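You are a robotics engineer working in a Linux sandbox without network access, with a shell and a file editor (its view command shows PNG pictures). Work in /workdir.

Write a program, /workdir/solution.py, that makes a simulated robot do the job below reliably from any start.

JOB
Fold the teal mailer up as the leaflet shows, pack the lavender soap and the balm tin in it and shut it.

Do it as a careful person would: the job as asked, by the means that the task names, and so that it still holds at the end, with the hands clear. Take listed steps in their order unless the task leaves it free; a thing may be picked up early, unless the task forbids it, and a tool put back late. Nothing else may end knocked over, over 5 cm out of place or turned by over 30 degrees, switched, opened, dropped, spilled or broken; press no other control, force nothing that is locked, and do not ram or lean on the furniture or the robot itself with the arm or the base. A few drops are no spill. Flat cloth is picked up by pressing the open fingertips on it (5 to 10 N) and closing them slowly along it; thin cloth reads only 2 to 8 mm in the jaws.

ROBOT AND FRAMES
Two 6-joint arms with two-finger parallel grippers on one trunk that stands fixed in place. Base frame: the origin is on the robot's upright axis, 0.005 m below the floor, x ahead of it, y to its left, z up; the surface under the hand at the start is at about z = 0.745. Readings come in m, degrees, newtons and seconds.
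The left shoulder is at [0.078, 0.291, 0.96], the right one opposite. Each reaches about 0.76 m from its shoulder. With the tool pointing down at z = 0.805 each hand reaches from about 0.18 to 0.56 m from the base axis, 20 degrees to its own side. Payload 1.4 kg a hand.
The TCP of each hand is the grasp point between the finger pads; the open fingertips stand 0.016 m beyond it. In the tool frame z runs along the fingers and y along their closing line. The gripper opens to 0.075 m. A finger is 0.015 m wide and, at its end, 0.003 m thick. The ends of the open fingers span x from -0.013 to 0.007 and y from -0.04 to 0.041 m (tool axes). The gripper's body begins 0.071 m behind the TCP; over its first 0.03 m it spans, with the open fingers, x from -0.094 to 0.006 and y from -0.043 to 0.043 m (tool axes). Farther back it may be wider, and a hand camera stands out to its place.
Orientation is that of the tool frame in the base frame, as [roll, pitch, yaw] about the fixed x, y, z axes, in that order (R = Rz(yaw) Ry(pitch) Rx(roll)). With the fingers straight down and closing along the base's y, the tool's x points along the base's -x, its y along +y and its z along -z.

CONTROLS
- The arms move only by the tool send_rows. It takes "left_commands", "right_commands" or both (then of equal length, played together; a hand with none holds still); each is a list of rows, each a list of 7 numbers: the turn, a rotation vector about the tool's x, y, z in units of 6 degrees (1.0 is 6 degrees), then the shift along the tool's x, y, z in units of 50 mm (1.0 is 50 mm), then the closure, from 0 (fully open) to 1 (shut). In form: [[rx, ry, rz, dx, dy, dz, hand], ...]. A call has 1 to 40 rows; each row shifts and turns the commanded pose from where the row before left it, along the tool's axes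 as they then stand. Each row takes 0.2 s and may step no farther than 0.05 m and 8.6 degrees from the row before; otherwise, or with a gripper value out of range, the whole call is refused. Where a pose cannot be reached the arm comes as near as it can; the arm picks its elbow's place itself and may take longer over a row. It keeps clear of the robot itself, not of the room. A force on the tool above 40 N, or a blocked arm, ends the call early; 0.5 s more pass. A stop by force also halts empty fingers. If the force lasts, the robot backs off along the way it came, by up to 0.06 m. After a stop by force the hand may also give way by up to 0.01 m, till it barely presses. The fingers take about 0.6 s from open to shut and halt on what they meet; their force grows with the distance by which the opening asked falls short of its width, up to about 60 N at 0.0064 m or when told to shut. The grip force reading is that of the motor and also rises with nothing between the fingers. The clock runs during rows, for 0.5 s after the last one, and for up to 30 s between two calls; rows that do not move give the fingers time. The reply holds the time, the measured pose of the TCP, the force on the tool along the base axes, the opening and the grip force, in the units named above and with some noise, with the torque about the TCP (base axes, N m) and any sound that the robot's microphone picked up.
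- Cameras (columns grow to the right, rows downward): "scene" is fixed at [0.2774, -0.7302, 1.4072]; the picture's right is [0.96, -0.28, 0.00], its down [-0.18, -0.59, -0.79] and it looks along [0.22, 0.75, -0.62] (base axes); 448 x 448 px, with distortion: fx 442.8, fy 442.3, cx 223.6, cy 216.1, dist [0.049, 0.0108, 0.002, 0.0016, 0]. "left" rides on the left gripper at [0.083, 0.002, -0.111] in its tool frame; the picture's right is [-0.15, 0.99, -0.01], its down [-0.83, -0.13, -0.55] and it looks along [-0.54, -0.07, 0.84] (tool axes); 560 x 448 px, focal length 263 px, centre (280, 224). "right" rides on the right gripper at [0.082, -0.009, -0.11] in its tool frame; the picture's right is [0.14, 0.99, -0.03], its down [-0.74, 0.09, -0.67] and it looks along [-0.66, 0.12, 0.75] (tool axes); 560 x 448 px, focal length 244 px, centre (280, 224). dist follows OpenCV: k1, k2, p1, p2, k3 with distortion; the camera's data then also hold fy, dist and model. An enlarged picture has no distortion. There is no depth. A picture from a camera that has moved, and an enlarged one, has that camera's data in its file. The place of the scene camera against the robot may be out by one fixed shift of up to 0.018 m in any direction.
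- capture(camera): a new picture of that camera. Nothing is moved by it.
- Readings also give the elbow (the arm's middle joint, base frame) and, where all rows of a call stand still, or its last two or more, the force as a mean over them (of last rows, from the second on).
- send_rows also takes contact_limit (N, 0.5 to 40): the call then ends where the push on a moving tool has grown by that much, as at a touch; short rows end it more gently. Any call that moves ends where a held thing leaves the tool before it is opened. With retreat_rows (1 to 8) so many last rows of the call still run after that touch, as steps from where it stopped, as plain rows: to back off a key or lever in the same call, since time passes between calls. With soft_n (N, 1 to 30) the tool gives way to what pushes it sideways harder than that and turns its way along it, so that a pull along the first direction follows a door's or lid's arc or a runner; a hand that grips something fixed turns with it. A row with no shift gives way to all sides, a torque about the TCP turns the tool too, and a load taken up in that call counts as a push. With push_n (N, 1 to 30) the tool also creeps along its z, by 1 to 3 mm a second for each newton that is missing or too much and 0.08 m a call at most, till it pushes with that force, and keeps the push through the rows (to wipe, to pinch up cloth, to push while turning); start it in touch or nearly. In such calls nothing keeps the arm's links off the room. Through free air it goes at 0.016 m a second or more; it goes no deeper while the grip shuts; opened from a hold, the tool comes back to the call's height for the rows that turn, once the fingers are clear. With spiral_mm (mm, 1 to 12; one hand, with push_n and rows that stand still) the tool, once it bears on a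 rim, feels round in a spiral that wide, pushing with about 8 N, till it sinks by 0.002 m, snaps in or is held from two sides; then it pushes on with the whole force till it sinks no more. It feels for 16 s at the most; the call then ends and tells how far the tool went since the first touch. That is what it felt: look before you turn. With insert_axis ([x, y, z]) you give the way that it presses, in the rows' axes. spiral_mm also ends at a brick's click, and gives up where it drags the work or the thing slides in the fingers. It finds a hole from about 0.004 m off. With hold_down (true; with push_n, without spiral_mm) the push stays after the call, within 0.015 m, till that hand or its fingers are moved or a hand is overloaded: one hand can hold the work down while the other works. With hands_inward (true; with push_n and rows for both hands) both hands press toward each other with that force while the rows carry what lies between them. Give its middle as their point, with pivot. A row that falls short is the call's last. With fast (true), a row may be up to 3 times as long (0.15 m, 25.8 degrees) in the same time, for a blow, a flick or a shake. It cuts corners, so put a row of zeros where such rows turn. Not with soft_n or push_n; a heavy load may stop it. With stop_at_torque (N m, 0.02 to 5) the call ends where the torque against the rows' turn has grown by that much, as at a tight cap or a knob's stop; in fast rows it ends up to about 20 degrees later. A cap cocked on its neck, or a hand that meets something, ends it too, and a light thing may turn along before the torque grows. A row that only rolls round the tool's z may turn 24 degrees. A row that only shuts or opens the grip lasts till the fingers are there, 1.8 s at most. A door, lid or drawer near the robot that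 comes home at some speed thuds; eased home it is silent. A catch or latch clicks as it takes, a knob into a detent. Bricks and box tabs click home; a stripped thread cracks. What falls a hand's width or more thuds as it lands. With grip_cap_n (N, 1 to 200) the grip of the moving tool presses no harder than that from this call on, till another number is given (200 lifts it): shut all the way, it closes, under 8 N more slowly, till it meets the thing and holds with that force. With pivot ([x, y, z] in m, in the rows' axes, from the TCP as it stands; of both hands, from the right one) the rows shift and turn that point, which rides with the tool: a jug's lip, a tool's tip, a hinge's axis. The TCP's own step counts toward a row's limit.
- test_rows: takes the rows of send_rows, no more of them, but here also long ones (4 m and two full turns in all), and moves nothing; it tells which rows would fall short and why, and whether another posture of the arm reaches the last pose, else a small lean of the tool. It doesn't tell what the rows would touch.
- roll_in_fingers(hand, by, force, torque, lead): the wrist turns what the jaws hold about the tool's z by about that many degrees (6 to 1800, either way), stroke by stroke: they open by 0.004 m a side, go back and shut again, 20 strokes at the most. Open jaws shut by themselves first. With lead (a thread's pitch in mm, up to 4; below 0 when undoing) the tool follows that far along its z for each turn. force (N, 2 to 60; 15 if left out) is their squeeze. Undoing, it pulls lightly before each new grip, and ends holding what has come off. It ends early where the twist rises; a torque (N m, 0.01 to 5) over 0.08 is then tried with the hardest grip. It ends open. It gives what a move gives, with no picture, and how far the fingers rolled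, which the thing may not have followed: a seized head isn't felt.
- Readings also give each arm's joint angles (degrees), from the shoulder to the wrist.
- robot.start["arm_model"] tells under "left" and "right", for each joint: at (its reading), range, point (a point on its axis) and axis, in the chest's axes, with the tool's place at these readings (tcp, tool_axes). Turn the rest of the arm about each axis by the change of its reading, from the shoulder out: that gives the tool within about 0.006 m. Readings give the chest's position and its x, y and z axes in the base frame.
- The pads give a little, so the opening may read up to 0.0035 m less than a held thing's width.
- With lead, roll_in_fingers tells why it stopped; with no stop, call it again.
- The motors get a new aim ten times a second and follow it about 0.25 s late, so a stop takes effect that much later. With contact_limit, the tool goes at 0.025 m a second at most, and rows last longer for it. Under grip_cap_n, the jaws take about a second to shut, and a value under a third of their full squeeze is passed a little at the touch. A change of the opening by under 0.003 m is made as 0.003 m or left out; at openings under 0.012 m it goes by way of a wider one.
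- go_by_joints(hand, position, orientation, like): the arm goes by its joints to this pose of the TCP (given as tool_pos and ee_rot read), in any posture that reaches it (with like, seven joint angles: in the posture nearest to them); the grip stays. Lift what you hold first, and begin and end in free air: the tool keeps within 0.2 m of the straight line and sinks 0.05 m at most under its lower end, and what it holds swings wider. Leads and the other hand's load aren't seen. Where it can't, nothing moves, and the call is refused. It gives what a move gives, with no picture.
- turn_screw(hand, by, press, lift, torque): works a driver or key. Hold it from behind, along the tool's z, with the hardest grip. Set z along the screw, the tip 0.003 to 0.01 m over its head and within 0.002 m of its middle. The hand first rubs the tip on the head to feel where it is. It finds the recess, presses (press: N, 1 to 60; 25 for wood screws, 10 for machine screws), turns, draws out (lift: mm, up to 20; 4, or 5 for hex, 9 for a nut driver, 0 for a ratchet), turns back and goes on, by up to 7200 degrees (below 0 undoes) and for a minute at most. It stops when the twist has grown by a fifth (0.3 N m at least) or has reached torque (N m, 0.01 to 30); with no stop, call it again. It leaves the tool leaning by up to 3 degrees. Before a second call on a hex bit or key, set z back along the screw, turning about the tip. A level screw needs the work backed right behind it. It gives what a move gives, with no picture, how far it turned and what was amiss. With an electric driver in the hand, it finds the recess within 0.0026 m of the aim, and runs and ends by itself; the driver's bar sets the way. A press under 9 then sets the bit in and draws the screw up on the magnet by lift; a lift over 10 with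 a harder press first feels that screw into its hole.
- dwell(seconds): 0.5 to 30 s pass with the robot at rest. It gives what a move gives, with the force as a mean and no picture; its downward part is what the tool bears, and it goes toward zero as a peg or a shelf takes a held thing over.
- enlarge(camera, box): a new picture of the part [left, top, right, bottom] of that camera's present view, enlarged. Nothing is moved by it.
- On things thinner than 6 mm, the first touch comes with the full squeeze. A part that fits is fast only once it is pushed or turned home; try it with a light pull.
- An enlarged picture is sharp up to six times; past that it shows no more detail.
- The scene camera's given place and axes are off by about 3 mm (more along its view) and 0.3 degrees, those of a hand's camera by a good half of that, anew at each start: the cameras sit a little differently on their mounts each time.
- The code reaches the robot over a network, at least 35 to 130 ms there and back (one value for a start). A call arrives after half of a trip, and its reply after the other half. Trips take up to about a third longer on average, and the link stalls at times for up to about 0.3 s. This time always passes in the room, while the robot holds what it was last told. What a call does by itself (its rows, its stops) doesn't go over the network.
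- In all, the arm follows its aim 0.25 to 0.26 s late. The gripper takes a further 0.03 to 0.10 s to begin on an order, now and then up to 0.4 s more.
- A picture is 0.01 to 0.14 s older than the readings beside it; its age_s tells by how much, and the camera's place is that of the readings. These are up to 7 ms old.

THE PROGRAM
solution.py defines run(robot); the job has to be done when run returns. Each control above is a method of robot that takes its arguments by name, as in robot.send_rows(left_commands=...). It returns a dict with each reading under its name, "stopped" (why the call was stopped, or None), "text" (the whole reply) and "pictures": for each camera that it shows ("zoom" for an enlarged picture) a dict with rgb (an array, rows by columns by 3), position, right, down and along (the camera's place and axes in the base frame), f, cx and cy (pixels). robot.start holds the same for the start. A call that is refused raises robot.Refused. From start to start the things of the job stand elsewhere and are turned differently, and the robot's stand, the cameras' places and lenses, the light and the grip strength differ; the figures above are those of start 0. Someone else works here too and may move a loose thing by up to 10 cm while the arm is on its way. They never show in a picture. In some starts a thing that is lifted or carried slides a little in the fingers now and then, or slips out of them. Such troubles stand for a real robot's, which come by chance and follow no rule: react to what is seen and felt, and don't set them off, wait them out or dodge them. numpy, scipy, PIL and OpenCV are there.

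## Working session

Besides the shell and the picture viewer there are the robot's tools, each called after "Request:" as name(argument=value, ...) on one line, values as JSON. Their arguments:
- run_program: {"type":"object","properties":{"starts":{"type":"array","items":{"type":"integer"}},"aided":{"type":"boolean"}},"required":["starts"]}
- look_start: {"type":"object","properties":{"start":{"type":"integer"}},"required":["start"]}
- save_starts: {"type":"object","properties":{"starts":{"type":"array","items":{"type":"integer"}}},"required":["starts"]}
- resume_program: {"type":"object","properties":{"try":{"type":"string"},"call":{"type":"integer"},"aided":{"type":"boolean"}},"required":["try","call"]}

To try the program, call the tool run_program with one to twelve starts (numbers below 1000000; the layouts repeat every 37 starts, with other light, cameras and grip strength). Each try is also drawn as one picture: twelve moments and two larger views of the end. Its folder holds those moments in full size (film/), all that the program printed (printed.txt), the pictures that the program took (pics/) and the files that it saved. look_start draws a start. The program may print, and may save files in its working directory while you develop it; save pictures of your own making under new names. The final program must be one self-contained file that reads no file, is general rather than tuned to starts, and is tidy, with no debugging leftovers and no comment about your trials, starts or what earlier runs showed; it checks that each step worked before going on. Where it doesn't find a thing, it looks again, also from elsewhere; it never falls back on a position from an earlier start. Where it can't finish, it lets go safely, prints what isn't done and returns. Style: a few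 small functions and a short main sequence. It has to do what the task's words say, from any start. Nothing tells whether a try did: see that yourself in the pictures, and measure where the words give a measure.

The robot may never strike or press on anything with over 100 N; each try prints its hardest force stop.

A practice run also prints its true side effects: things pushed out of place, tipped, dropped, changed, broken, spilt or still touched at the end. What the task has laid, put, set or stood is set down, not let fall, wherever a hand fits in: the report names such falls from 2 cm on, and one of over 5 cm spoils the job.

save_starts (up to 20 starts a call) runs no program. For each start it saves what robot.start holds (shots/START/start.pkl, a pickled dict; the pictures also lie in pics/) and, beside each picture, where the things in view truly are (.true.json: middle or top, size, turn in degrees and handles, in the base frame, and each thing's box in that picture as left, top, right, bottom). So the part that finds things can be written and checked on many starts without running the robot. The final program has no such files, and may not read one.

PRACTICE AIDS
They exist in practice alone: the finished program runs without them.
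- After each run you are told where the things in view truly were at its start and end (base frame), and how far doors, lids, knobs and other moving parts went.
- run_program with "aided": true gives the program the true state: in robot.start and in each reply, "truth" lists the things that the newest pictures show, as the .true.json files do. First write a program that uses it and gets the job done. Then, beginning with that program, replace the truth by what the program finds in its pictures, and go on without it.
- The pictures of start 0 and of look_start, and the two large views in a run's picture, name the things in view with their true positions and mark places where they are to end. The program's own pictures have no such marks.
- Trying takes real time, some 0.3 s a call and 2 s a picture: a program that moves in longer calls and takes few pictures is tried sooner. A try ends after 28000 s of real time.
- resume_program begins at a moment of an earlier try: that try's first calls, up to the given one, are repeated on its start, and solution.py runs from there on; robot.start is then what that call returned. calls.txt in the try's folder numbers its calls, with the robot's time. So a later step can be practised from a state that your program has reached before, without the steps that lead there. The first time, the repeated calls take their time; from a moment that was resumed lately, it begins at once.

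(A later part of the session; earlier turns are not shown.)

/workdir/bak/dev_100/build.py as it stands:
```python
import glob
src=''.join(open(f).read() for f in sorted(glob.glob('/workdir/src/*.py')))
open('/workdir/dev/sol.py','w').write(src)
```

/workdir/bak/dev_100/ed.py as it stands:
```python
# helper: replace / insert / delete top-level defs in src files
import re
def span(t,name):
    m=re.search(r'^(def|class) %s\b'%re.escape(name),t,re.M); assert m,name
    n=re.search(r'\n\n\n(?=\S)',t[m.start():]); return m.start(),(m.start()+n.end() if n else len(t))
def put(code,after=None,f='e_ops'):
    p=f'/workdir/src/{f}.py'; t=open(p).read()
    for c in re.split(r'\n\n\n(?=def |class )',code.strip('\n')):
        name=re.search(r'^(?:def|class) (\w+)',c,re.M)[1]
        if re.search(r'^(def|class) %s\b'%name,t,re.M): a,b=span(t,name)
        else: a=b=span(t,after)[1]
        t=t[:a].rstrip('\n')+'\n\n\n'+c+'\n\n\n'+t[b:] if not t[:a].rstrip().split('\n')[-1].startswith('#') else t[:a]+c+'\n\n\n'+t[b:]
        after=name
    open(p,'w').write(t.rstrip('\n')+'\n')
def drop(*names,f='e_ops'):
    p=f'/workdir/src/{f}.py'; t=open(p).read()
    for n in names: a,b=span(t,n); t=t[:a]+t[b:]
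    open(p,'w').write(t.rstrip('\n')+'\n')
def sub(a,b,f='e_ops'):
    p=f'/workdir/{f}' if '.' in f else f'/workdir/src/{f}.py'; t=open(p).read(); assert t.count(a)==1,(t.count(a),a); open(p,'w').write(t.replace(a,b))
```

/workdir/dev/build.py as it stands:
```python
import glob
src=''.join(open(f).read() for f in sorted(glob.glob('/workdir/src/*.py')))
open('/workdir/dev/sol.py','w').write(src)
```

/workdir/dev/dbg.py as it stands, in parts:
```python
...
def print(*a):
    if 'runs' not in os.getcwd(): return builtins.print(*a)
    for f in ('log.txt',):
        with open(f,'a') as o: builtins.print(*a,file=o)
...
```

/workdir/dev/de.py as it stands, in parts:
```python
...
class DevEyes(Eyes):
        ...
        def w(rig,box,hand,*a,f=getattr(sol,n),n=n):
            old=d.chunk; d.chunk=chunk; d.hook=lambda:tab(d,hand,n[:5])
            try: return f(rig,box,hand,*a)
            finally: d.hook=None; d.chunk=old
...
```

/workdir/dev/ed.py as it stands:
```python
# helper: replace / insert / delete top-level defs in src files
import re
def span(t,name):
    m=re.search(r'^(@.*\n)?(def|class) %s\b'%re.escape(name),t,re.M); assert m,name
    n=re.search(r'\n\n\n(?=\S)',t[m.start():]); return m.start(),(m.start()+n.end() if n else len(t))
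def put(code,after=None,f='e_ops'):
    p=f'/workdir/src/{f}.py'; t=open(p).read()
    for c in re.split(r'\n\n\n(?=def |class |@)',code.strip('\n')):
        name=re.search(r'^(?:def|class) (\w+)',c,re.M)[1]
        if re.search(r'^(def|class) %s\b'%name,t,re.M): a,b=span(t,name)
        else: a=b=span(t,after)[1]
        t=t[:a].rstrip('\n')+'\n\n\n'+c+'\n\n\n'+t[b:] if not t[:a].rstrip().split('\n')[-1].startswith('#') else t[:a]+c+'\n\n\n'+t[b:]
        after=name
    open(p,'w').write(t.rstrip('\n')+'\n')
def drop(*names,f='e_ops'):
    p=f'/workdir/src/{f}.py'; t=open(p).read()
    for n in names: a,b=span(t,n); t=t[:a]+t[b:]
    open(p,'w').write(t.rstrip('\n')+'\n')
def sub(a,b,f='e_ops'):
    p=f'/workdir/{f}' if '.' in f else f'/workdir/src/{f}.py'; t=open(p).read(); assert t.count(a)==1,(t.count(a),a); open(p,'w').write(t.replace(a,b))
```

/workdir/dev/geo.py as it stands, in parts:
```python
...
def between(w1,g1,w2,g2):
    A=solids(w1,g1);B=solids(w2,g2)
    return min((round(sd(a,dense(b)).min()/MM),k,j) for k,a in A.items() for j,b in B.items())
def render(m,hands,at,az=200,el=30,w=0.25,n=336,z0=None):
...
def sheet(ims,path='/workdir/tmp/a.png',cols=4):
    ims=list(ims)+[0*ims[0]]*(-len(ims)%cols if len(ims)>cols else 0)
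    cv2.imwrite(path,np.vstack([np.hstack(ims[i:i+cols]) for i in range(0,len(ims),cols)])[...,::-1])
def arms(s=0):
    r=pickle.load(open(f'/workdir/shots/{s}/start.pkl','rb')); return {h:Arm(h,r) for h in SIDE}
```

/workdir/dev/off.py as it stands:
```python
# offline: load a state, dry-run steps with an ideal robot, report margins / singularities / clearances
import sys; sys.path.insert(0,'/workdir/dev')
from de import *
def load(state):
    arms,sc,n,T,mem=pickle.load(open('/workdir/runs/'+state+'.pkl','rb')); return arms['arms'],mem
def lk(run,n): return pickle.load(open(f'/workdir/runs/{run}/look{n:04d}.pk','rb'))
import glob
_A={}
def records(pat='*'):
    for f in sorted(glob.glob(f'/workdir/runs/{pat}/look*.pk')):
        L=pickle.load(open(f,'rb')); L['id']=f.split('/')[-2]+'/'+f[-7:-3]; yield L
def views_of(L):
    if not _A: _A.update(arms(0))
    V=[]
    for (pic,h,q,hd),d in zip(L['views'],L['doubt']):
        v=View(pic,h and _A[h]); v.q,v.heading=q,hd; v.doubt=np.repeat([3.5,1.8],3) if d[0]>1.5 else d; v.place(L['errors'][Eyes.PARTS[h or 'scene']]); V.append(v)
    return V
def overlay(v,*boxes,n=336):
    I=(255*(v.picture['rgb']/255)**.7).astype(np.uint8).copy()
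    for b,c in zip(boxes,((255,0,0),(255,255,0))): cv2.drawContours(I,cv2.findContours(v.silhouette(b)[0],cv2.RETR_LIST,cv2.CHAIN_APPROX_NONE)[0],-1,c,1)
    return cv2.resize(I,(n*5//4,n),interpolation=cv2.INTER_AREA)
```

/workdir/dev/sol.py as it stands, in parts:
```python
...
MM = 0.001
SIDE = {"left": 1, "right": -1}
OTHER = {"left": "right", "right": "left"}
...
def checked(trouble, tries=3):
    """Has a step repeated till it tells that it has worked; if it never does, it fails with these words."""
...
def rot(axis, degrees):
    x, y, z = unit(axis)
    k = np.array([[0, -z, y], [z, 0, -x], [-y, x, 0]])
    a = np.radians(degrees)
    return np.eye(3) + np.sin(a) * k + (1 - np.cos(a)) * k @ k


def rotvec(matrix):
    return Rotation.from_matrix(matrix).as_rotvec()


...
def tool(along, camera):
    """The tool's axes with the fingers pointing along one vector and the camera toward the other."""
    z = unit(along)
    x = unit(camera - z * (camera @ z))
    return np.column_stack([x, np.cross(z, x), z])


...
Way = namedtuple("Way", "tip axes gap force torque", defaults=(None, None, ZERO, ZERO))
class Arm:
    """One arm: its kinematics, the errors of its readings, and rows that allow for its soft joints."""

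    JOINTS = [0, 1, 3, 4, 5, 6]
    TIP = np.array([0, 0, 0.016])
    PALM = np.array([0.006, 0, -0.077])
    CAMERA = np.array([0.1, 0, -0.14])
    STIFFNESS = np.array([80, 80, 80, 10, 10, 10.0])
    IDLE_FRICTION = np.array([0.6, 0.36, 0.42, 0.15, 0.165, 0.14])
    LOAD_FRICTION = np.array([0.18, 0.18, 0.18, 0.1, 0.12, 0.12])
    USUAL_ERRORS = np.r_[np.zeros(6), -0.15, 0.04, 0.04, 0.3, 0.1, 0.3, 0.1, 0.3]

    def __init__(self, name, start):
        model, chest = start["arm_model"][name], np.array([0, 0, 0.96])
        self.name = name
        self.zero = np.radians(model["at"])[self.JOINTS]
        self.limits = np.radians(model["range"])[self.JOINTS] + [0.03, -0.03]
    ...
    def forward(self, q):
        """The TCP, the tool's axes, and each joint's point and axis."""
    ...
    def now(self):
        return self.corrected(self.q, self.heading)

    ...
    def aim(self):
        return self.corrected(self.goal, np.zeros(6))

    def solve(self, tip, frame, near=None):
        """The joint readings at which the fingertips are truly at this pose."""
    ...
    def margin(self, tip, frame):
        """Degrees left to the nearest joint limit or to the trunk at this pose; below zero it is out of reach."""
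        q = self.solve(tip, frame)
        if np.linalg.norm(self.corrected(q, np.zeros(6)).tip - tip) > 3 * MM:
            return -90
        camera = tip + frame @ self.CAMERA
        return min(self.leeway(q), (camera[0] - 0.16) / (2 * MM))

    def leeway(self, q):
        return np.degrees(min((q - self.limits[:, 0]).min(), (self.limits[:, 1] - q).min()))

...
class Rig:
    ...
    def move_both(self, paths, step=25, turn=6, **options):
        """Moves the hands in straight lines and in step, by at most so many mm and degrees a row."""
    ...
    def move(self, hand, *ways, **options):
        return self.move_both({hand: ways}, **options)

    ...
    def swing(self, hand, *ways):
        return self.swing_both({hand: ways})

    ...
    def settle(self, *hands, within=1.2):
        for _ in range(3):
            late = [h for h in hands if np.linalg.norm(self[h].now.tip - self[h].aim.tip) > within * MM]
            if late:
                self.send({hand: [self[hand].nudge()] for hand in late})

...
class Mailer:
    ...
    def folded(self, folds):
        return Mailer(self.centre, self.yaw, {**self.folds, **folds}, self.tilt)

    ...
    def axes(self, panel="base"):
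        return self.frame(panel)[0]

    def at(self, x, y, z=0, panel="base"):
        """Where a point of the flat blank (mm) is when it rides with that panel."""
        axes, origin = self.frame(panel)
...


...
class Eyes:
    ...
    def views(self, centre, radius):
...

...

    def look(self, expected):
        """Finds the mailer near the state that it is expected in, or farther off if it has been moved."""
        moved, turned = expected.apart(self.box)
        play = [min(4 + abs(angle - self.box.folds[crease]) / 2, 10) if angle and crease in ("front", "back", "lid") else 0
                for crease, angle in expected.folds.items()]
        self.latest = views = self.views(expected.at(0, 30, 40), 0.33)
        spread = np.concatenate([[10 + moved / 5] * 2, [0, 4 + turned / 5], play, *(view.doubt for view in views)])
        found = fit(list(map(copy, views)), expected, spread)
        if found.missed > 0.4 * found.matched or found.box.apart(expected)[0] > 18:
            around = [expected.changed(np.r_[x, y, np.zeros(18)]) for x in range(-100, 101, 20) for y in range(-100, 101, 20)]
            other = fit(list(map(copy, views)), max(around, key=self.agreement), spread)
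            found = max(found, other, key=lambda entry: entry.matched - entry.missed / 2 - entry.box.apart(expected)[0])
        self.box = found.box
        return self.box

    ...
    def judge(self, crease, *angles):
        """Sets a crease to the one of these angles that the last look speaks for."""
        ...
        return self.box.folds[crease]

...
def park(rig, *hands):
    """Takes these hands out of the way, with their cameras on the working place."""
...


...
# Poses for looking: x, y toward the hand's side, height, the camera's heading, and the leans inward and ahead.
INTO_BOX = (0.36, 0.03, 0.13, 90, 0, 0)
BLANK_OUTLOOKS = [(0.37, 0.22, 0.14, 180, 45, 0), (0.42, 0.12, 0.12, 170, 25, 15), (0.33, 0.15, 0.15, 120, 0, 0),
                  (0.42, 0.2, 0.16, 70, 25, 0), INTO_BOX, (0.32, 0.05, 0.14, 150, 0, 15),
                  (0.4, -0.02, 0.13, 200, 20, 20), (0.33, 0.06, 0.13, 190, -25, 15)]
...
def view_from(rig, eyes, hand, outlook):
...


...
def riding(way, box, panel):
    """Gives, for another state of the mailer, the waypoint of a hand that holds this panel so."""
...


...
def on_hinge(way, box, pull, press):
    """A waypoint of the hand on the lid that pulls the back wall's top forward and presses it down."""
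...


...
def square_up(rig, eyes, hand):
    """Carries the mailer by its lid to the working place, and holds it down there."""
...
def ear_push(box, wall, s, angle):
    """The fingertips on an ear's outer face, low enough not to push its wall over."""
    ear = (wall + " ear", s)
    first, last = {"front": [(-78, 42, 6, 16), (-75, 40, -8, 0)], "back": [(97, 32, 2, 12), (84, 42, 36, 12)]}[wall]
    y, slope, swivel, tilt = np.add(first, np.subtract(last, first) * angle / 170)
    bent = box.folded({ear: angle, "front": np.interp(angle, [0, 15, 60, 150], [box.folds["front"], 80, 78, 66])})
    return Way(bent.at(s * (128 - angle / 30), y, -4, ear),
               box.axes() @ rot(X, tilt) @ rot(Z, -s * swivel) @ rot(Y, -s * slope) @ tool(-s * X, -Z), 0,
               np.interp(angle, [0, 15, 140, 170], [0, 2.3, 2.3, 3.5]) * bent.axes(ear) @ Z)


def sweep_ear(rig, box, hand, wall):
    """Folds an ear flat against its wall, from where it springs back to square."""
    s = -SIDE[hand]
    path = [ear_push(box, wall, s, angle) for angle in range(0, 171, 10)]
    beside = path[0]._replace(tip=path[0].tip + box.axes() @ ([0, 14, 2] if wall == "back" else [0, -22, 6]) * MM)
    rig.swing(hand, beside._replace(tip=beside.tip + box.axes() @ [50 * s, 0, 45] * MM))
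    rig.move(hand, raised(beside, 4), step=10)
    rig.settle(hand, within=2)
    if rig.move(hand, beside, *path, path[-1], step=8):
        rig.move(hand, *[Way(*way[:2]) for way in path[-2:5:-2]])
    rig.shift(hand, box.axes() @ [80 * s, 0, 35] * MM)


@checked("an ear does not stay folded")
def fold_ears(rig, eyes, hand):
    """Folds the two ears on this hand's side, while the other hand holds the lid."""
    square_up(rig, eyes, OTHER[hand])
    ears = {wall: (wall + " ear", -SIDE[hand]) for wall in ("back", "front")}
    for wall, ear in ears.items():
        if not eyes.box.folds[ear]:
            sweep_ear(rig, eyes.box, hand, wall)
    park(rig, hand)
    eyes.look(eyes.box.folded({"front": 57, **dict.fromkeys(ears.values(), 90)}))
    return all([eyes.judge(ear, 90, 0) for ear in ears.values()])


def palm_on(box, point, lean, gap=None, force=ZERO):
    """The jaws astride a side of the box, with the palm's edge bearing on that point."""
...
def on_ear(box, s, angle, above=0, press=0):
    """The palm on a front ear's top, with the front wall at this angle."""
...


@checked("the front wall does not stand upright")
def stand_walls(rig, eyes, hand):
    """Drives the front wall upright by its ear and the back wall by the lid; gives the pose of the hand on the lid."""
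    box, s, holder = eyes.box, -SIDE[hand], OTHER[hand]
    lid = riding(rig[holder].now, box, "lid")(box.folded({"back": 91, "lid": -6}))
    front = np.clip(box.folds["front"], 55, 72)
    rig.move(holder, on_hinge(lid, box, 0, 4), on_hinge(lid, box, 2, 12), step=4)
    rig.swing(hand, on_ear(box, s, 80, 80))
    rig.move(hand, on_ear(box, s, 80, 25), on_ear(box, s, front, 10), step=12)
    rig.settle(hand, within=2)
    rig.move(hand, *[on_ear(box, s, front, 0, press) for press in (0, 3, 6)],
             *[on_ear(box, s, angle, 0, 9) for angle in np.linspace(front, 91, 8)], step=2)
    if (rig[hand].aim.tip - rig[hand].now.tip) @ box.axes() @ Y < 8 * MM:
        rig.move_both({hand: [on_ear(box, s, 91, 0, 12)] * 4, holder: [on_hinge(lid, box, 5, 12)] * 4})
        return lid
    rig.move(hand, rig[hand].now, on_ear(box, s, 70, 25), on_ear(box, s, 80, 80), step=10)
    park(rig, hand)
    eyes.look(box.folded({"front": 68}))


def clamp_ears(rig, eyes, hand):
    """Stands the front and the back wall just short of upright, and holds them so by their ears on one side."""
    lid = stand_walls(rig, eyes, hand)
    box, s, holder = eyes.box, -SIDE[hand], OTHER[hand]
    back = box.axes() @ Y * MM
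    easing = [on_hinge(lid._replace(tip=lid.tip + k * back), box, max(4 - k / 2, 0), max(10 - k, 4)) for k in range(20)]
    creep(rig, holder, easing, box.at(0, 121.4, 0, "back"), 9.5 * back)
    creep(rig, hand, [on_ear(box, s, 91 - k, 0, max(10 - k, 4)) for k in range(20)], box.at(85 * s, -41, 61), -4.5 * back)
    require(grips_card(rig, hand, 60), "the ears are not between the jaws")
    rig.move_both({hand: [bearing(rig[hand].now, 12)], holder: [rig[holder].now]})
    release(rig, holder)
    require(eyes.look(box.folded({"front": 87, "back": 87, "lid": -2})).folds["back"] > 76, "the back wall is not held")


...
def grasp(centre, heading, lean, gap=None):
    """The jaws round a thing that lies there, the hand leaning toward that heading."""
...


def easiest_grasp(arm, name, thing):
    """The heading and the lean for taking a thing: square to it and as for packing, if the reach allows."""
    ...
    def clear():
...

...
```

```bash
cd /workdir && sed -n '/MARK.*\/f /,/MARK.*\/g /p' runs/105_start10/log.txt | tr '\n' '~' | sed 's/~ *look/ |/g' | tr '~' '\n' | sed 's/ out of reach, approached as far as the arm can//; s/ [a-z]*[+-][89][0-9]//g' | cut -c1-230; cat dev/geo.py | sed -n 1,64p
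```

```text
MARK 105_start10/f call 374
[377] notice soap right (array([ 469., -404.]), 179) ([0.482, -0.391, 0.755], 0.0, 0)
[386] pack box[385 10 746] t0 F89 B89 L-3 | d[0.3 3.6 0. ] dy-0.1 B92/89/85/94/87
[397] notice soap right (array([379.,  36.]), 179) ([0.393, 0.039, 0.758], -1.0, 0)
[401] pack box[385 14 746] t0 soap[-25 7 12] F89 B89 L-3 | d[-0.8 1.9 0. ] dy-0.3/85/94/87
[403] notice tin left (array([272., 495.]), 144) ([0.283, 0.497, 0.753], -106.0, 0)
[413] notice tin left None ([0.236, 0.459, 0.753], -111.0, 0)
[415] notice tin None (array([233., 456.]), 120) ([0.236, 0.459, 0.753], -111.0, 0)
[417] notice tin left (array([226., 458.]), 86) ([0.236, 0.459, 0.753], -111.0, 0)
   # 418 {'left hand': "row 2 (row 2: the arm would meet the robot's body; short by 0.012 m and 0.0 degrees)"}
   # 421 {'left hand': "row 1 (row 1: the arm would meet the robot's body; short by 0.013 m and 1.0 degrees)"}
   # 424 {'left hand': "row 1 (row 1: the arm would meet the robot's body; short by 0.012 m and 1.0 degrees)"}
   # 427 {'left hand': "row 1 (row 1: the arm would meet the robot's body; short by 0.012 m and 1.0 degrees)"}
   # 430 {'left hand': "row 1 (row 1: the arm would meet the robot's body; short by 0.011 m and 1.0 degrees)"}
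   # 433 {'left hand': "row 1 (row 1: the arm would meet the robot's body; short by 0.012 m and 1.0 degrees)"}
   # 436 {'left hand': "row 1 (row 1: the arm would meet the robot's body; short by 0.009 m and 1.0 degrees)"}
   # 439 {'left hand': "row 1 (row 1: the arm would meet the robot's body; short by 0.022 m and 1.0 degrees)"}
   # 442 {'left hand': "row 1 (row 1: the arm would meet the robot's body; short by 0.021 m and 1.0 degrees)"}
[448] pack box[385 14 746] t0 soap[-25 7 12] F89 B89 L-3 | d[-1.5 1.9 0. ] dy-0.3/85/94/87
   # 450 {'left hand': "row 2 (row 2: the arm would meet the robot's body; short by 0.02 m and 5.0 degrees)"}
   # 453 {'left hand': "row 2 (row 2: the arm would meet the robot's body; short by 0.025 m and 6.0 degrees)"}
[466] notice tin left (array([377., -22.]), 88) ([0.39, -0.016, 0.756], 164.0, 0)
[470] pack box[383 11 746] t0 soap[-36 8 12] tin[27 8 10] F89 B89 L-3 | d[-0.2 3.5 0. ] dy-0.5/85/94/87
MARK 105_start10/g call 470
# offline geometry: gripper point clouds, clearance, simple renderer
import sys; sys.path.insert(0,'/workdir/dev')
from sol import *
import pickle
from scipy.spatial import ConvexHull, cKDTree
np.set_printoptions(precision=1,suppress=True,linewidth=200)
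def boxv(x,y,z): return np.array([(a,b,c) for a in x for b in y for c in z],float)
def cyl(c,ax,r,h,n=12):
    F=tool(np.array(ax,float),np.array([.3,.5,.8])); t=np.arange(n)*2*np.pi/n
    return np.array([np.array(c)+F@[r*np.cos(a),r*np.sin(a),k*h/2] for a in t for k in(-1,1)])
def parts(gap):
    g=gap/2; P={}
    for s in(1,-1):
        P['f%d'%s]=np.array([(x,s*(g+k*t),z) for x,z,t in((6,16,3),(-7,16,3),(6,-12,6),(-35,-12,6)) for k in(0,1)],float)
        P['F%d'%s]=np.array([(x,s*(g+k*t),z) for x,z,t in((6,-12,6),(-35,-12,6),(6,-60,18),(-62,-38,14),(-80,-60,18)) for k in(0,1)],float)
    P['plate']=boxv((-96,6),(-45,45),(-60,-85)); P['motor']=cyl((-44,0,-130),Z,30,90); P['cam']=boxv((77,103),(-16,16),(-109,-135)); P['brk']=boxv((0,80),(-8,8),(-128,-136))
    P['wrist']=cyl((-44,0,-190),X,32,80)
    return P
def solids(way,gap): return {k:way.tip+(v*MM-Arm.TIP)@way.axes.T for k,v in parts(gap).items()}
def inpoly(poly,p): return np.array([cv2.pointPolygonTest(np.array(poly,'f'),(float(x),float(y)),False)>=0 for x,y in p])
_PP={}
def panelpts(k):
    if k not in _PP:
        a=np.array(PANELS[k][3],float); g=np.mgrid[a[:,0].min():a[:,0].max():4,a[:,1].min():a[:,1].max():4].reshape(2,-1).T
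        e=np.vstack([np.linspace(p,q,int(np.linalg.norm(q-p)/3)+2) for p,q in zip(a,np.roll(a,-1,0))]); g=np.vstack([g[inpoly(a,g)],e]); _PP[k]=np.c_[g,0*g[:,0]]*MM
    return _PP[k]
def sd(v,P): E=ConvexHull(v).equations; return (P@E[:,:3].T+E[:,3]).max(1)
def nm(k): return k if isinstance(k,str) else k[0]+'+-'[k[1]<0]
def clear(way,gap,m,z0,lim=6):
    S=solids(way,gap); out=[]
    for k,v in S.items():
        d=(v[:,2].min()-z0)/MM
        if d<lim: out.append(f'{k}:table {d:.0f}')
        if m:
            for p in PANELS:
                R,t=m.frame(p); d=sd(v,panelpts(p)@R.T+t).min()/MM-1.5
                if d<lim: out.append(f'{k}:{nm(p)} {d:.0f}')
    return out
def dense(v):
    h=ConvexHull(v); w=np.random.default_rng(0).dirichlet([.4]*3,30); return np.vstack([v]+[w@v[t] for t in h.simplices])
def between(w1,g1,w2,g2):
    A=solids(w1,g1);B=solids(w2,g2)
    return min((round(sd(a,dense(b)).min()/MM),k,j) for k,a in A.items() for j,b in B.items())
def render(m,hands,at,az=200,el=30,w=0.25,n=336,z0=None):
    d=-rot(Z,az)@rot(Y,-el)@X; r=unit(np.cross(d,Z)); C=np.column_stack([r,np.cross(d,r),d]); T=[]
    pr=lambda P:((np.array(P)-at)@C)*[n/2/w,n/2/w,1]+[n/2,n/2,0]
    if m:
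        for k,v in PANELS.items():
            nr=m.axes(k)[:,2]; T.append(([m.at(x,y,0,k) for x,y in v[3]],nr,(90,200,200) if nr@d<0 else (40,150,110),1))
    for (way,gap),col in zip(hands,((200,130,110),(130,130,220))):
        for v in solids(way,gap).values():
            h=ConvexHull(v); T+=[(v[t],e[:3],col,0) for t,e in zip(h.simplices,h.equations) if e[:3]@d<0]
    I=np.full((n,n,3),235,np.uint8); D=np.full((n,n),9.); yy,xx=np.mgrid[:n,:n]
    for P,nr,col,edge in T:
        u=pr(P); M=np.zeros((n,n),np.uint8); q=(u[:,:2]*16).astype(np.int32); cv2.fillPoly(M,[q],1,shift=4)
        if edge: cv2.polylines(M,[q],True,2,shift=4)
        k=M>0; a=np.linalg.lstsq(np.c_[u[:,:2],np.ones(len(u))],u[:,2],rcond=None)[0]; z=np.clip(a[0]*xx[k]+a[1]*yy[k]+a[2],u[:,2].min(),u[:,2].max())-(M[k]==2)*.001
        ok=z<D[k]; i,j=yy[k][ok],xx[k][ok]; D[i,j]=z[ok]; I[i,j]=np.where((M[i,j]==2)[:,None],20,np.array(col)*(0.55+0.45*abs(nr@unit(d-Z+.4*r))))
    return I
def sheet(ims,path='/workdir/tmp/a.png',cols=4):
    ims=list(ims)+[0*ims[0]]*(-len(ims)%cols if len(ims)>cols else 0)
    cv2.imwrite(path,np.vstack([np.hstack(ims[i:i+cols]) for i in range(0,len(ims),cols)])[...,::-1])
def arms(s=0):
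    r=pickle.load(open(f'/workdir/shots/{s}/start.pkl','rb')); return {h:Arm(h,r) for h in SIDE}
```

```bash
cd /workdir && dev/py - <<'E'
from off import *
A,mem=load('105_start10/f'); a=A['left']
for c in ([272,495],[226,458],[230,350],[200,300],[260,400],[300,450],[200,520]):
    th=Thing(np.r_[np.array(c)*MM,.745],0); h,l=easiest_grasp(a,'tin',th); w=grasp(th.centre,h,l); q=a.solve(w.tip,w.axes)
    print(c,h,l,'q',np.degrees(q),'cam',(w.tip+w.axes@a.CAMERA)*1000,'wrist',a.forward(q)[2][3]*1000,'elbow',a.forward(q)[2][2]*1000, a.margin(w.tip,w.axes))
print(np.degrees(a.limits), a.points*1000)
E
grep -rh "robot's body" runs/*/log.txt | sed 's/[0-9.]\+//g' | sort | uniq -c | sort -rn | head -5; grep -l "robot's body" runs/*/log.txt
```

```text
[272, 495] 240 30 q [-38.5  12.2 150.  -12.1 101.8  14.7] cam [193.7 359.4 824.2] wrist [ 222.7  429.6 1003. ] elbow [ 119.4  347.4 1218. ] 16.849364905389006
[226, 458] 260 30 q [-33.8   4.1 159.2  -6.7 112.5  38. ] cam [198.8 303.8 824.2] wrist [ 198.6  392.6 1005.9] elbow [  92.2  321.5 1223.3] 14.077776851421053
[230, 350] 260 30 q [  1.1   0.8 160.5  12.1 121.   75.6] cam [202.8 195.8 824.2] wrist [ 218.9  297.1 1011. ] elbow [  83.8  299.6 1224. ] 12.739227804497816
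[200, 300] 80 15 q [  -1.6   -3.9  161.8   24.1   76.9 -106.1] cam [223.1 430.8 862.3] wrist [ 209.6  304.2 1018.9] elbow [  61.9  300.1 1223.4] 10.173476262229324
[260, 400] 120 30 q [ -39.8   15.1  142.2   27.6   62.1 -105.4] cam [181.7 535.6 824.2] wrist [ 243.4  452.9 1012.1] elbow [ 128.1  356.8 1214.9] 10.849364905389056
[300, 450] 140 30 q [-42.5  20.  134.3  20.1  61.8 -85.5] cam [180.  550.7 824.2] wrist [ 259.5  482.6 1013.1] elbow [ 141.4  374.5 1208. ] 10.017747082388853
[200, 520] 280 30 q [-48.1  10.5 150.5  -2.2 114.5  43.7] cam [227.2 365.8 824.2] wrist [ 196.6  452.2 1007.6] elbow [ 105.3  350.5 1219.6] 22.7765004040003
[[-146.3  171.3]
 [ -86.3  116.3]
 [  21.   173.3]
 [ -86.3   86.3]
 [   3.7  176.3]
 [-116.3  116.3]] [[  60.   300.   919.1]
 [  79.8  302.5  960. ]
 [ 111.2  306.5 1222.1]
 [ 359.9  338.  1194.1]
 [ 399.   343.  1120.1]
 [ 359.8  337.5 1084.8]]
     24    #  {'left hand out of reach, approached as far as the arm can': "row  (row : the arm would meet the robot's body; short by  m and  degrees)"}
      3    #  {'right hand out of reach, approached as far as the arm can': "row  (row : the arm would meet the robot's body; short by  m and  degrees)"}
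runs/044_start0/log.txt
runs/051_start0/log.txt
runs/067_start0/log.txt
runs/088_start4/log.txt
runs/105_start10/log.txt
```

```bash
cd /workdir && cat > solution.py <<'E'
import sys; sys.path.insert(0,'/workdir/dev')
from off import *
def run(robot):
    rig=Rig(robot); a=rig['left']; out=[]; rng=np.random.default_rng(0); park(rig,'right')
    for heading in range(60,301,40):
        rig.swing('left',grasp(np.array([.36,.42,.80]),heading,15))
        for k in range(70):
            c=np.array([rng.uniform(.15,.32),rng.uniform(.15,.55),rng.choice([.745,.745,.81])]); lean=rng.choice([0,15,30,45]); h=heading+rng.choice([0,20])
            w=grasp(c,h,lean); q=a.solve(w.tip,w.axes)
            if a.leeway(q)<0: continue
            tcp,frame=a.forward(q)[:2]; p,A=a.command
            row=[float(v) for v in (*np.degrees(rotvec(A.T@frame))/6,*(A.T@(tcp-p))/.05,0)]
            r=robot.test_rows(left_commands=[row]); out.append((c,h,lean,q,r['text']))
    pickle.dump((a,out),open('probe.pk','wb'))
E
```

```text
(no output)
```

Request:
resume_program(try="105_start10", call=1, aided=true)

```text
start 10: the program ran to its end; ended at 34 s after 328 calls; force stops 0; side effects: none; picture: runs/111_start10/film.png
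truly, at the start (base frame, m): teal mailer middle [0.415, 0.167, 0.746], turned 57.0 degrees; lavender soap middle [0.578, -0.096, 0.755], turned 67.0 degrees; teal mailer inside top [0.412, 0.169, 0.747], turned 57.0 degrees; balm tin middle [0.283, 0.497, 0.753], turned -106.0 degrees; teal mailer right lid wing middle [0.323, 0.348, 0.746], turned to 0.0 degrees (shut 90.0, open 0.0); teal mailer lid middle [0.268, 0.264, 0.746], turned to -0.0 degrees (shut 90.0, open 0.0); teal mailer right back ear middle [0.403, 0.307, 0.746], turned to 0.0 degrees (shut 90.0, open 0.0); teal mailer back wall middle [0.341, 0.216, 0.746], turned to -0.0 degrees (shut 90.0, open 0.0); teal mailer tuck flap middle [0.198, 0.31, 0.746], turned to -0.0 degrees (shut 90.0, open 0.0); teal mailer right outer wall middle [0.482, 0.268, 0.746], turned to -0.0 degrees (shut 90.0, open 0.0); teal mailer left lid wing middle [0.212, 0.18, 0.746], turned to 0.0 degrees (shut 90.0, open 0.0); teal mailer right wall top middle [0.502, 0.298, 0.746], turned to 0.0 degrees (shut 90.0, open 0.0); teal mailer right inner wall middle [0.521, 0.327, 0.746], turned to 0.0 degrees (shut 90.0, open 0.0); teal mailer left back ear middle [0.282, 0.123, 0.746], turned to 0.0 degrees (shut 90.0, open 0.0); teal mailer right front ear middle [0.549, 0.21, 0.746], turned to -0.0 degrees (shut 90.0, open 0.0); teal mailer left outer wall middle [0.349, 0.066, 0.746], turned to -0.0 degrees (shut 90.0, open 0.0)
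truly, at the end (base frame, m): teal mailer middle [0.415, 0.167, 0.746], turned 57.0 degrees; lavender soap middle [0.578, -0.096, 0.755], turned 67.0 degrees; teal mailer inside top [0.412, 0.169, 0.747], turned 57.0 degrees; balm tin middle [0.283, 0.497, 0.753], turned -106.0 degrees; teal mailer right lid wing middle [0.323, 0.348, 0.746], turned to 0.0 degrees (shut 90.0, open 0.0); teal mailer right back ear middle [0.403, 0.307, 0.746], turned to 0.0 degrees (shut 90.0, open 0.0); teal mailer right inner wall middle [0.521, 0.327, 0.746], turned to 0.0 degrees (shut 90.0, open 0.0); teal mailer right wall top middle [0.502, 0.298, 0.746], turned to 0.0 degrees (shut 90.0, open 0.0); teal mailer right outer wall middle [0.482, 0.268, 0.746], turned to -0.0 degrees (shut 90.0, open 0.0); teal mailer lid middle [0.268, 0.264, 0.746], turned to -0.0 degrees (shut 90.0, open 0.0); teal mailer back wall middle [0.341, 0.216, 0.746], turned to -0.0 degrees (shut 90.0, open 0.0); teal mailer tuck flap middle [0.198, 0.31, 0.746], turned to -0.0 degrees (shut 90.0, open 0.0); teal mailer right front ear middle [0.549, 0.21, 0.746], turned to -0.0 degrees (shut 90.0, open 0.0); teal mailer left lid wing middle [0.212, 0.18, 0.746], turned to 0.0 degrees (shut 90.0, open 0.0); teal mailer left back ear middle [0.282, 0.123, 0.746], turned to 0.0 degrees (shut 90.0, open 0.0); teal mailer front wall middle [0.489, 0.118, 0.746], turned to 0.0 degrees (shut 90.0, open 0.0)
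truly, parts that move: teal mailer right lid wing turns from 90 (shut) to 0 (open) degrees: 0 at the start, 0 to 0 on the way, 0 at the end; teal mailer lid turns from 90 (shut) to 0 (open) degrees: -0 at the start, -0 to -0 on the way, -0 at the end; teal mailer right back ear turns from 90 (shut) to 0 (open) degrees: 0 at the start, 0 to 0 on the way, 0 at the end; teal mailer back wall turns from 90 (shut) to 0 (open) degrees: -0 at the start, -0 to -0 on the way, -0 at the end; teal mailer tuck flap turns from 90 (shut) to 0 (open) degrees: -0 at the start, -0 to -0 on the way, -0 at the end; teal mailer right outer wall turns from 90 (shut) to 0 (open) degrees: -0 at the start, -0 to -0 on the way, -0 at the end; teal mailer left lid wing turns from 90 (shut) to 0 (open) degrees: 0 at the start, 0 to 0 on the way, 0 at the end; teal mailer right wall top turns from 90 (shut) to 0 (open) degrees: 0 at the start, 0 to 0 on the way, 0 at the end
```

```bash
cd /workdir && dev/py - <<'E'
from off import *
a,out=pickle.load(open(glob.glob('runs/111*/probe.pk')[0],'rb'))
from collections import Counter
for k,v in Counter(re.sub(r'-?[\d.]+','#',o[4])[:200] for o in out).most_common(6): print(v,k)
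R=[]
for c,h,l,q,t in out:
    w=grasp(c,h,l); cam=(w.tip+w.axes@a.CAMERA)*1000; P=a.forward(q)[2]*1000
    m=re.search(r"body; short by ([\d.]+)",t)
    R.append([float(m[1])*1000+1 if m else 0,*cam,np.linalg.norm((P[3]-P[0])[:2]),np.linalg.norm((P[5]-P[0])[:2]),np.linalg.norm((cam-P[0])[:2]),np.degrees(q[2]),h,l,a.margin(w.tip,w.axes)])
R=np.array(R); print(len(R),(R[:,0]>0).sum())
np.set_printoptions(precision=0)
B=R[(R[:,0]>0)&(R[:,-1]>0)]; print(B[np.argsort(-B[:,-1])][:25])
E
```

```text
227 every row is in reach
61 left hand would fall short: row # (row #: the arm would meet the robot's body; short by # m and # degrees; no clear posture reaches the last pose from here; it does with the tool turned by [#, #, #] d
29 left hand would fall short: row # (row #: the arm would meet the robot's body; short by # m and # degrees; no clear posture reaches the last pose from here)
3 left hand would fall short: row # (row #: joint # at its end (# is at the shoulder); short by # m and # degrees; another posture of the arm reaches the last pose)
320 90
[[ 86. 222. 266. 958. 182. 184. 165. 148.  60.   0.  25.]
 [ 16. 287. 393. 824. 220. 219. 246. 147. 320.  30.  23.]
 [ 19. 249. 349. 846. 182. 195. 195. 151. 300.  45.  22.]
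 [  8. 227. 354. 927. 156. 166. 175. 153.  80.  15.  21.]
 [ 39. 235. 312. 862. 182. 197. 176. 155.  80.  15.  18.]
 [ 78. 253. 370. 862. 177. 182. 205. 156. 320.  15.  17.]
 [ 42. 197. 404. 958. 119. 120. 172. 160.  80.   0.  14.]
 [  9. 190. 146. 824. 164. 156. 202. 160. 260.  30.  14.]
 [ 42. 227. 356. 862. 156. 166. 176. 161.  80.  15.  12.]
 [  5. 230. 412. 889. 162. 149. 203. 153.  80.  30.  10.]
 [  7. 190. 397. 824. 140. 154. 162. 165. 100.  30.   8.]
 [ 57. 189. 235. 893. 129. 130. 144. 167. 280.   0.   6.]
 [ 35. 317. 341. 824. 221. 203. 260. 147. 320.  30.   5.]
 [  9. 168. 222. 824. 138. 173. 134. 166. 240.  30.   4.]
 [ 63. 180. 252. 862. 116. 131. 130. 169. 280.  15.   4.]
 [  6. 168. 409. 862. 251. 279. 153. 139. 260.  15.   4.]
 [  9. 168. 178. 862. 164. 178. 163. 159. 240.  15.   4.]
 [ 59. 193. 187. 893. 112. 113. 174. 170. 280.   0.   3.]
 [ 10. 238. 208. 781. 189. 162. 201. 155. 280.  45.   3.]
 [ 82. 261. 269. 893. 110. 111. 203. 171. 320.   0.   2.]
 [ 20. 165. 162. 824. 154. 170. 173. 162. 240.  30.   2.]
 [ 83. 184. 419. 862. 105. 103. 172. 171.  80.  15.   2.]
 [ 63. 180. 271. 824. 108. 136. 123. 172. 280.  30.   1.]
 [ 37. 162. 518. 893. 149. 150. 241. 163. 100.   0.   1.]
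 [ 35. 161. 449. 889. 137. 126. 180. 157. 100.  30.   1.]]
```

```bash
cd /workdir && dev/py - <<'E'
from off import *
a,out=pickle.load(open(glob.glob('runs/111*/probe.pk')[0],'rb'))
I=np.full((760,1200,3),255,np.uint8)
for c,h,l,q,t in out:
    w=grasp(c,h,l); cam=(w.tip+w.axes@a.CAMERA)*1000; P=a.forward(q)[2]*1000; tail=(w.tip+w.axes@[-.095,0,-.085])*1000
    m=re.search(r"body; short by ([\d.]+)",t); col=(0,0,255) if m else (0,160,0)
    for k,p in enumerate((cam,tail,P[3])):
        cv2.circle(I,(int(p[0])+400*k,int(p[1])+20),3,col,-1)
for k in range(3):
    cv2.circle(I,(60+400*k,320),6,(0,0,0),-1)
    for x in (0,100,200): cv2.line(I,(x+400*k,0),(x+400*k,760),(200,200,200))
cv2.imwrite('tmp/a.png',I)
E
```

```text
(no output)
```

View /workdir/tmp/a.png

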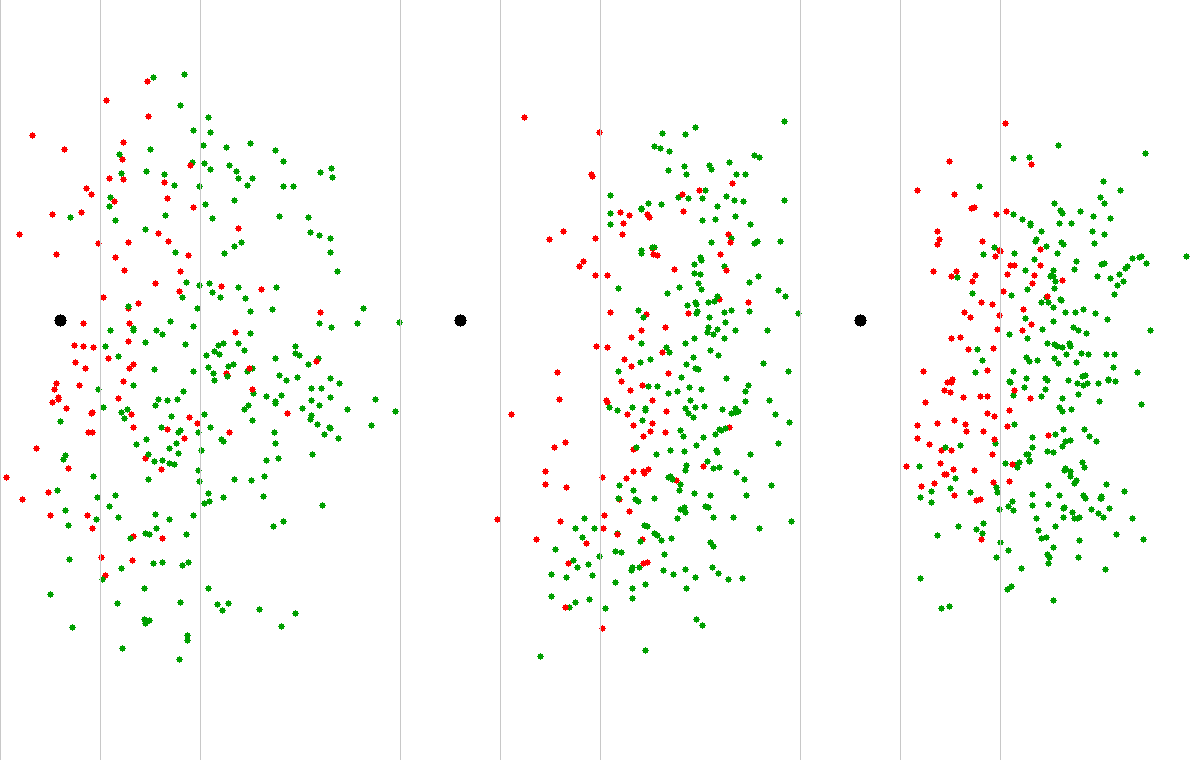

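```bash
cd /workdir && dev/py - <<'E'
from off import *
a,out=pickle.load(open(glob.glob('runs/111*/probe.pk')[0],'rb'))
R=[]
for c,h,l,q,t in out:
    w=grasp(c,h,l); cam=(w.tip+w.axes@a.CAMERA)*1000; P=a.forward(q)[2]*1000
    m=re.search(r"body; short by ([\d.]+)",t)
    R.append([float(m[1])*1000+1 if m else 0,cam[0],P[3][0],P[4][0],P[5][0],np.linalg.norm((P[3]-P[0])[:2]),np.linalg.norm((P[5]-P[0])[:2]),*np.degrees(q),h,l,*c*1000])
R=np.array(R); bad=R[:,0]>0
np.set_printoptions(precision=0)
for j,n in enumerate('cam_x w3x w4x w5x d3 d5'.split(),1):
    e=[(((R[:,j]<t)!=bad).sum(),t,(bad&(R[:,j]>=t)).sum()) for t in range(0,300,5)]; print(n,min(e))
for t in (190,200,210,220,230): print(t,(bad&(R[:,4]>=t)).sum(),(~bad&(R[:,4]<t)).sum())
print(R[bad&(R[:,4]>=205)])
E
```

```text
cam_x (np.int64(68), 95, np.int64(57))
w3x (np.int64(53), 205, np.int64(22))
w4x (np.int64(56), 245, np.int64(22))
w5x (np.int64(47), 225, np.int64(15))
d3 (np.int64(48), 180, np.int64(22))
d5 (np.int64(43), 185, np.int64(30))
190 47 14
200 33 18
210 25 24
220 18 31
230 13 39
[[  39.  235.  206.  245.  213.  182.  197.   37.    4.  155.   13.   77.  -63.   80.   15.  212.  181.  745.]
 [   5.  230.  222.  251.  209.  162.  149.   -4.  -14.  153.   49.   61. -106.   80.   30.  203.  258.  810.]
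 [   7.  190.  200.  248.  213.  140.  154.    2.   -2.  165.    9.   61.  -76.  100.   30.  217.  243.  745.]
 [  30.  129.  232.  289.  260.  172.  200.   -1.    3.  158.    5.   84.  -21.  160.   15.  254.  303.  745.]
 [  20.  102.  212.  241.  213.  210.  211.  -44.   11.  149.   20.   90.  -84.  140.    0.  178.  473.  745.]
 [  42.  129.  210.  264.  236.  160.  188.   20.    0.  160.    5.   85.  -19.  140.   15.  230.  237.  745.]
 [  80.  115.  182.  242.  231.  145.  200.   33.    3.  164.  -18.   96.   11.  160.   30.  262.  184.  745.]
 [  29.  138.  241.  297.  269.  189.  219.   17.    6.  154.    4.   89.   -3.  160.   15.  263.  238.  745.]
 [  35.  130.  232.  289.  261.  176.  205.   12.    4.  157.    4.   88.   -8.  160.   15.  255.  258.  745.]
 [   4.  158.  263.  318.  289.  206.  232.   11.    9.  150.    7.   98.   30.  200.   15.  283.  259.  745.]
 [  63.   75.  180.  229.  206.  143.  172.  -33.   -3.  164.    4.   87.  -12.  200.   15.  200.  388.  745.]
 [  69.   98.  203.  258.  229.  146.  172.   11.   -3.  163.    6.   98.   31.  200.   15.  223.  269.  745.]
 [  45.  128.  240.  293.  267.  193.  221.   22.    7.  153.    6.   96.   21.  180.   15.  261.  223.  745.]
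 [  19.  133.  209.  268.  256.  175.  224.  -31.    8.  158.  -12.   75.  -28.  180.   30.  290.  408.  745.]
 [  51.  148.  232.  275.  264.  232.  261.   42.   15.  144.    4.  116.   59.  200.   30.  296.  150.  745.]
 [  45.  124.  235.  290.  263.  180.  209.   14.    5.  156.    4.   94.   14.  180.   15.  257.  251.  745.]
 [  45.  119.  187.  245.  234.  158.  212.  -36.    5.  162.  -17.   82.  -14.  200.   30.  266.  432.  745.]
 [  68.   92.  165.  215.  207.  148.  200.  -45.    3.  164.  -15.   78.  -22.  200.   30.  239.  447.  745.]
 [  86.  124.  196.  235.  218.  172.  187.   38.    5.  158.   10.  119.   76.  220.   30.  244.  224.  745.]
 [   9.  168.  198.  259.  231.  138.  173.   -4.   -1.  166.   -3.  115.   52.  240.   30.  247.  357.  745.]
 [   9.  168.  223.  272.  238.  164.  178.    4.    1.  159.   13.  104.   63.  240.   15.  234.  293.  745.]
 [  20.  165.  208.  255.  227.  154.  170.   17.    1.  162.    9.  119.   75.  240.   30.  243.  298.  745.]
 [  62.  147.  205.  226.  222.  244.  241.   54.   22.  142.   20.  135.   95.  220.   45.  277.  170.  745.]
 [  18.  104.  214.  251.  215.  169.  171.  -25.    3.  158.   18.   90.   15.  220.    0.  180.  342.  745.]
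 [  23.  155.  152.  225.  205.   93.  153.  -11.  -29.  169.    6.  122.   39.  240.   45.  240.  411.  810.]
 [  78.  115.  176.  231.  209.  124.  155.   21.   -5.  169.   -0.  116.   57.  220.   30.  235.  282.  745.]
 [  10.  238.  247.  264.  222.  189.  162.    7.   15.  155.   27.  133.  114.  280.   45.  209.  375.  745.]
 [   9.  190.  215.  246.  212.  164.  156.   19.    3.  160.   22.  120.  101.  260.   30.  217.  300.  745.]
 [  31.  321.  230.  259.  216.  187.  176.  -25.    5.  154.   27.  104.  116.  320.   15.  219.  377.  745.]
 [  35.  317.  249.  271.  224.  221.  203.  -31.   14.  147.   30.  118.  111.  320.   30.  197.  442.  745.]]
```

```bash
cd /workdir && dev/py - <<'E'
from off import *
a,out=pickle.load(open(glob.glob('runs/111*/probe.pk')[0],'rb'))
W=[grasp(c,h,l) for c,h,l,q,t in out]; T=np.array([w.tip for w in W]); A=np.array([w.axes for w in W])
sh=np.array([float(m[1])*1000+1 if m else 0 for o in out for m in [re.search(r"body; short by ([\d.]+)",o[4])]]); bad=sh>0
res=[]
for px in range(-80,101,10):
  for pz in range(-260,-60,10):
    P=(T+A@np.array([px,0,pz])*MM)*1000
    for x0 in (0,30,60):
      for z0 in (880,910,940,970):
        for y1,y0 in ((300,0),(350,0),(400,0),(300,300),(320,200)):
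            d=np.linalg.norm(P-np.c_[0*P[:,0]+x0,np.clip(P[:,1],y0,y1),0*P[:,0]+z0],axis=1); o=np.argsort(d); e=np.cumsum(~bad[o])+bad.sum()-np.cumsum(bad[o]); i=e.argmin()
            res.append((e[i],px,pz,x0,z0,y0,y1,round(d[o][i]),int((bad&(d>d[o][i]+15)).sum())))
for r in sorted(res)[:8]: print(r)
E
```

```text
(np.int64(24), -50, -120, 60, 880, 0, 400, 163, 17)
(np.int64(24), -30, -140, 60, 910, 0, 350, 167, 13)
(np.int64(24), -30, -130, 0, 880, 0, 350, 227, 9)
(np.int64(24), -30, -130, 30, 880, 0, 350, 197, 11)
(np.int64(25), -60, -160, 60, 910, 0, 400, 166, 13)
(np.int64(25), -50, -130, 60, 880, 0, 400, 165, 14)
(np.int64(25), -40, -150, 30, 910, 0, 350, 197, 11)
(np.int64(25), -40, -140, 0, 880, 0, 350, 227, 12)
```

```bash
cd /workdir && dev/py - <<'E'
from ed import *
sub('''    CAMERA = np.array([0.1, 0, -0.14])
''','''    CAMERA = np.array([0.1, 0, -0.14])
    MOTOR = np.array([-0.03, 0, -0.135])
''','b_arm')
sub('''        camera = tip + frame @ self.CAMERA
        return min(self.leeway(q), (camera[0] - 0.16) / (2 * MM))''','''        camera, motor = tip + frame @ self.CAMERA, tip + frame @ self.MOTOR
        space = min(camera[0] - 0.14, np.hypot(motor[0], max(abs(motor[1]) - 0.38, 0)) - 0.235)
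        return min(self.leeway(q), space / (2 * MM))''','b_arm')
sub('"front": [(-78, 42, 6, 16),','"front": [(-85, 42, 6, 16),','e_ops')
sub('s * (128 - angle / 30), y','s * max(128 - angle / 12, 122.5), y','e_ops')
sub('[0, -22, 6]','[0, -22, 2]','e_ops')
put('''
@checked("an ear does not stay folded")
def fold_ears(rig, eyes, hand):
    """Folds the two ears on this hand's side, while the other hand holds the lid."""
    square_up(rig, eyes, OTHER[hand])
    ears = {wall: (wall + " ear", -SIDE[hand]) for wall in ("back", "front")}
    for wall, ear in ears.items():
        if eyes.box.folds[ear] < 90:
            sweep_ear(rig, eyes.box, hand, wall)
    from_above = view_from(rig, eyes, hand, OVER_EARS)
    park(rig, hand)
    eyes.look(eyes.box.folded({"front": 57, **dict.fromkeys(ears.values(), 90)}), from_above)
    return all([eyes.judge(ear, 90, 45, 10) == 90 for ear in ears.values()])
''')
sub('''INTO_BOX = (0.36, 0.03, 0.13, 90, 0, 0)
''','''INTO_BOX = (0.36, 0.03, 0.13, 90, 0, 0)
OVER_EARS = (0.35, 0.12, 0.12, 100, -20, 0)
''','e_ops')
sub('def look(self, expected):','def look(self, expected, *more):','d_eyes')
sub('self.views(expected.at(0, 30, 40), 0.33)','[*self.views(expected.at(0, 30, 40), 0.33), *more]','d_eyes')
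put('''
@checked("the front wall does not stand upright")
def stand_walls(rig, eyes, hand):
    """Drives the back wall upright by the lid and the front wall by its ear; gives the pose of the hand on the lid."""
    box, s, holder = eyes.box, -SIDE[hand], OTHER[hand]
    hold, upright = riding(rig[holder].now, box, "lid"), {"back": 91, "lid": -6}
    rig.move(holder, on_hinge(hold(box), box, 1, 8), on_hinge(hold(box.folded(upright)), box, 2, 12), step=3)
    box = eyes.look(box.folded(upright)).folded(upright)
    lid, front = hold(box), np.clip(box.folds["front"], 55, 72)
    rig.swing(hand, on_ear(box, s, 80, 80))
    rig.move(hand, on_ear(box, s, 80, 25), on_ear(box, s, front, 10), step=12)
    rig.settle(hand, within=2)
    rig.move(hand, *[on_ear(box, s, front, 0, press) for press in (0, 3, 6)],
             *[on_ear(box, s, angle, 0, 11) for angle in np.linspace(front, 91, 8)], step=2)
    if (box.axes().T @ (rig[hand].aim.tip - rig[hand].now.tip) < 8 * MM)[1:].all():
        rig.move_both({hand: [on_ear(box, s, 91, 0, 12)] * 4, holder: [on_hinge(lid, box, 5, 12)] * 4})
        return lid
    rig.move(hand, rig[hand].now, on_ear(box, s, 70, 25), on_ear(box, s, 80, 80), step=10)
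    park(rig, hand)
    eyes.look(box.folded({"front": 68}))
''')
sub('max(4 - k / 2, 0), max(10 - k, 4)) for k in range(20)]','max(4 - k / 2, 0), max(10 - k, 4)) for k in np.arange(0, 20, 0.5)]','e_ops')
sub('for k in range(20)], box.at(85 * s, -41, 61), -4.5 * back)','for k in range(20)], box.at(85 * s, -41, 61), -3.5 * back)','e_ops')
E
python3 dev/build.py; dev/py - <<'E'
from off import *
L=lk('105_start11',261); t=L['truth']; A=arms(0)
for hand in SIDE:
    s,(x,y,height,heading,inward,ahead)=SIDE[hand],OVER_EARS
    axes = rot(X, -s * inward) @ rot(Y, -ahead) @ tool(-Z, rot(Z, s * heading) @ X); w=Way(np.array([x,s*y,.74+height]),axes,0)
    print(hand,A[hand].margin(w.tip,w.axes),clear(w,0,t,.74,40),(w.tip+w.axes@Arm.CAMERA)*1000, np.degrees(A[hand].solve(w.tip,w.axes)))
print(between(w,0,*L['hands']['left']))
sheet([render(t,[(w,0),L['hands']['left']],t.centre+.1*Z,az,el) for az,el in((180,20),(270,20),(180,85))])
E
```

```text
left 12.94932793277582 [] [ 332.6  164.7 1025.2] [ 43.6  39.1  81.4  73.3 104.5 -34.7]
right 12.966259073340332 [] [ 332.6 -164.7 1025.2] [ 43.6  39.1  81.4  73.3 104.5 -34.7]
(23, 'wrist', 'plate')
```

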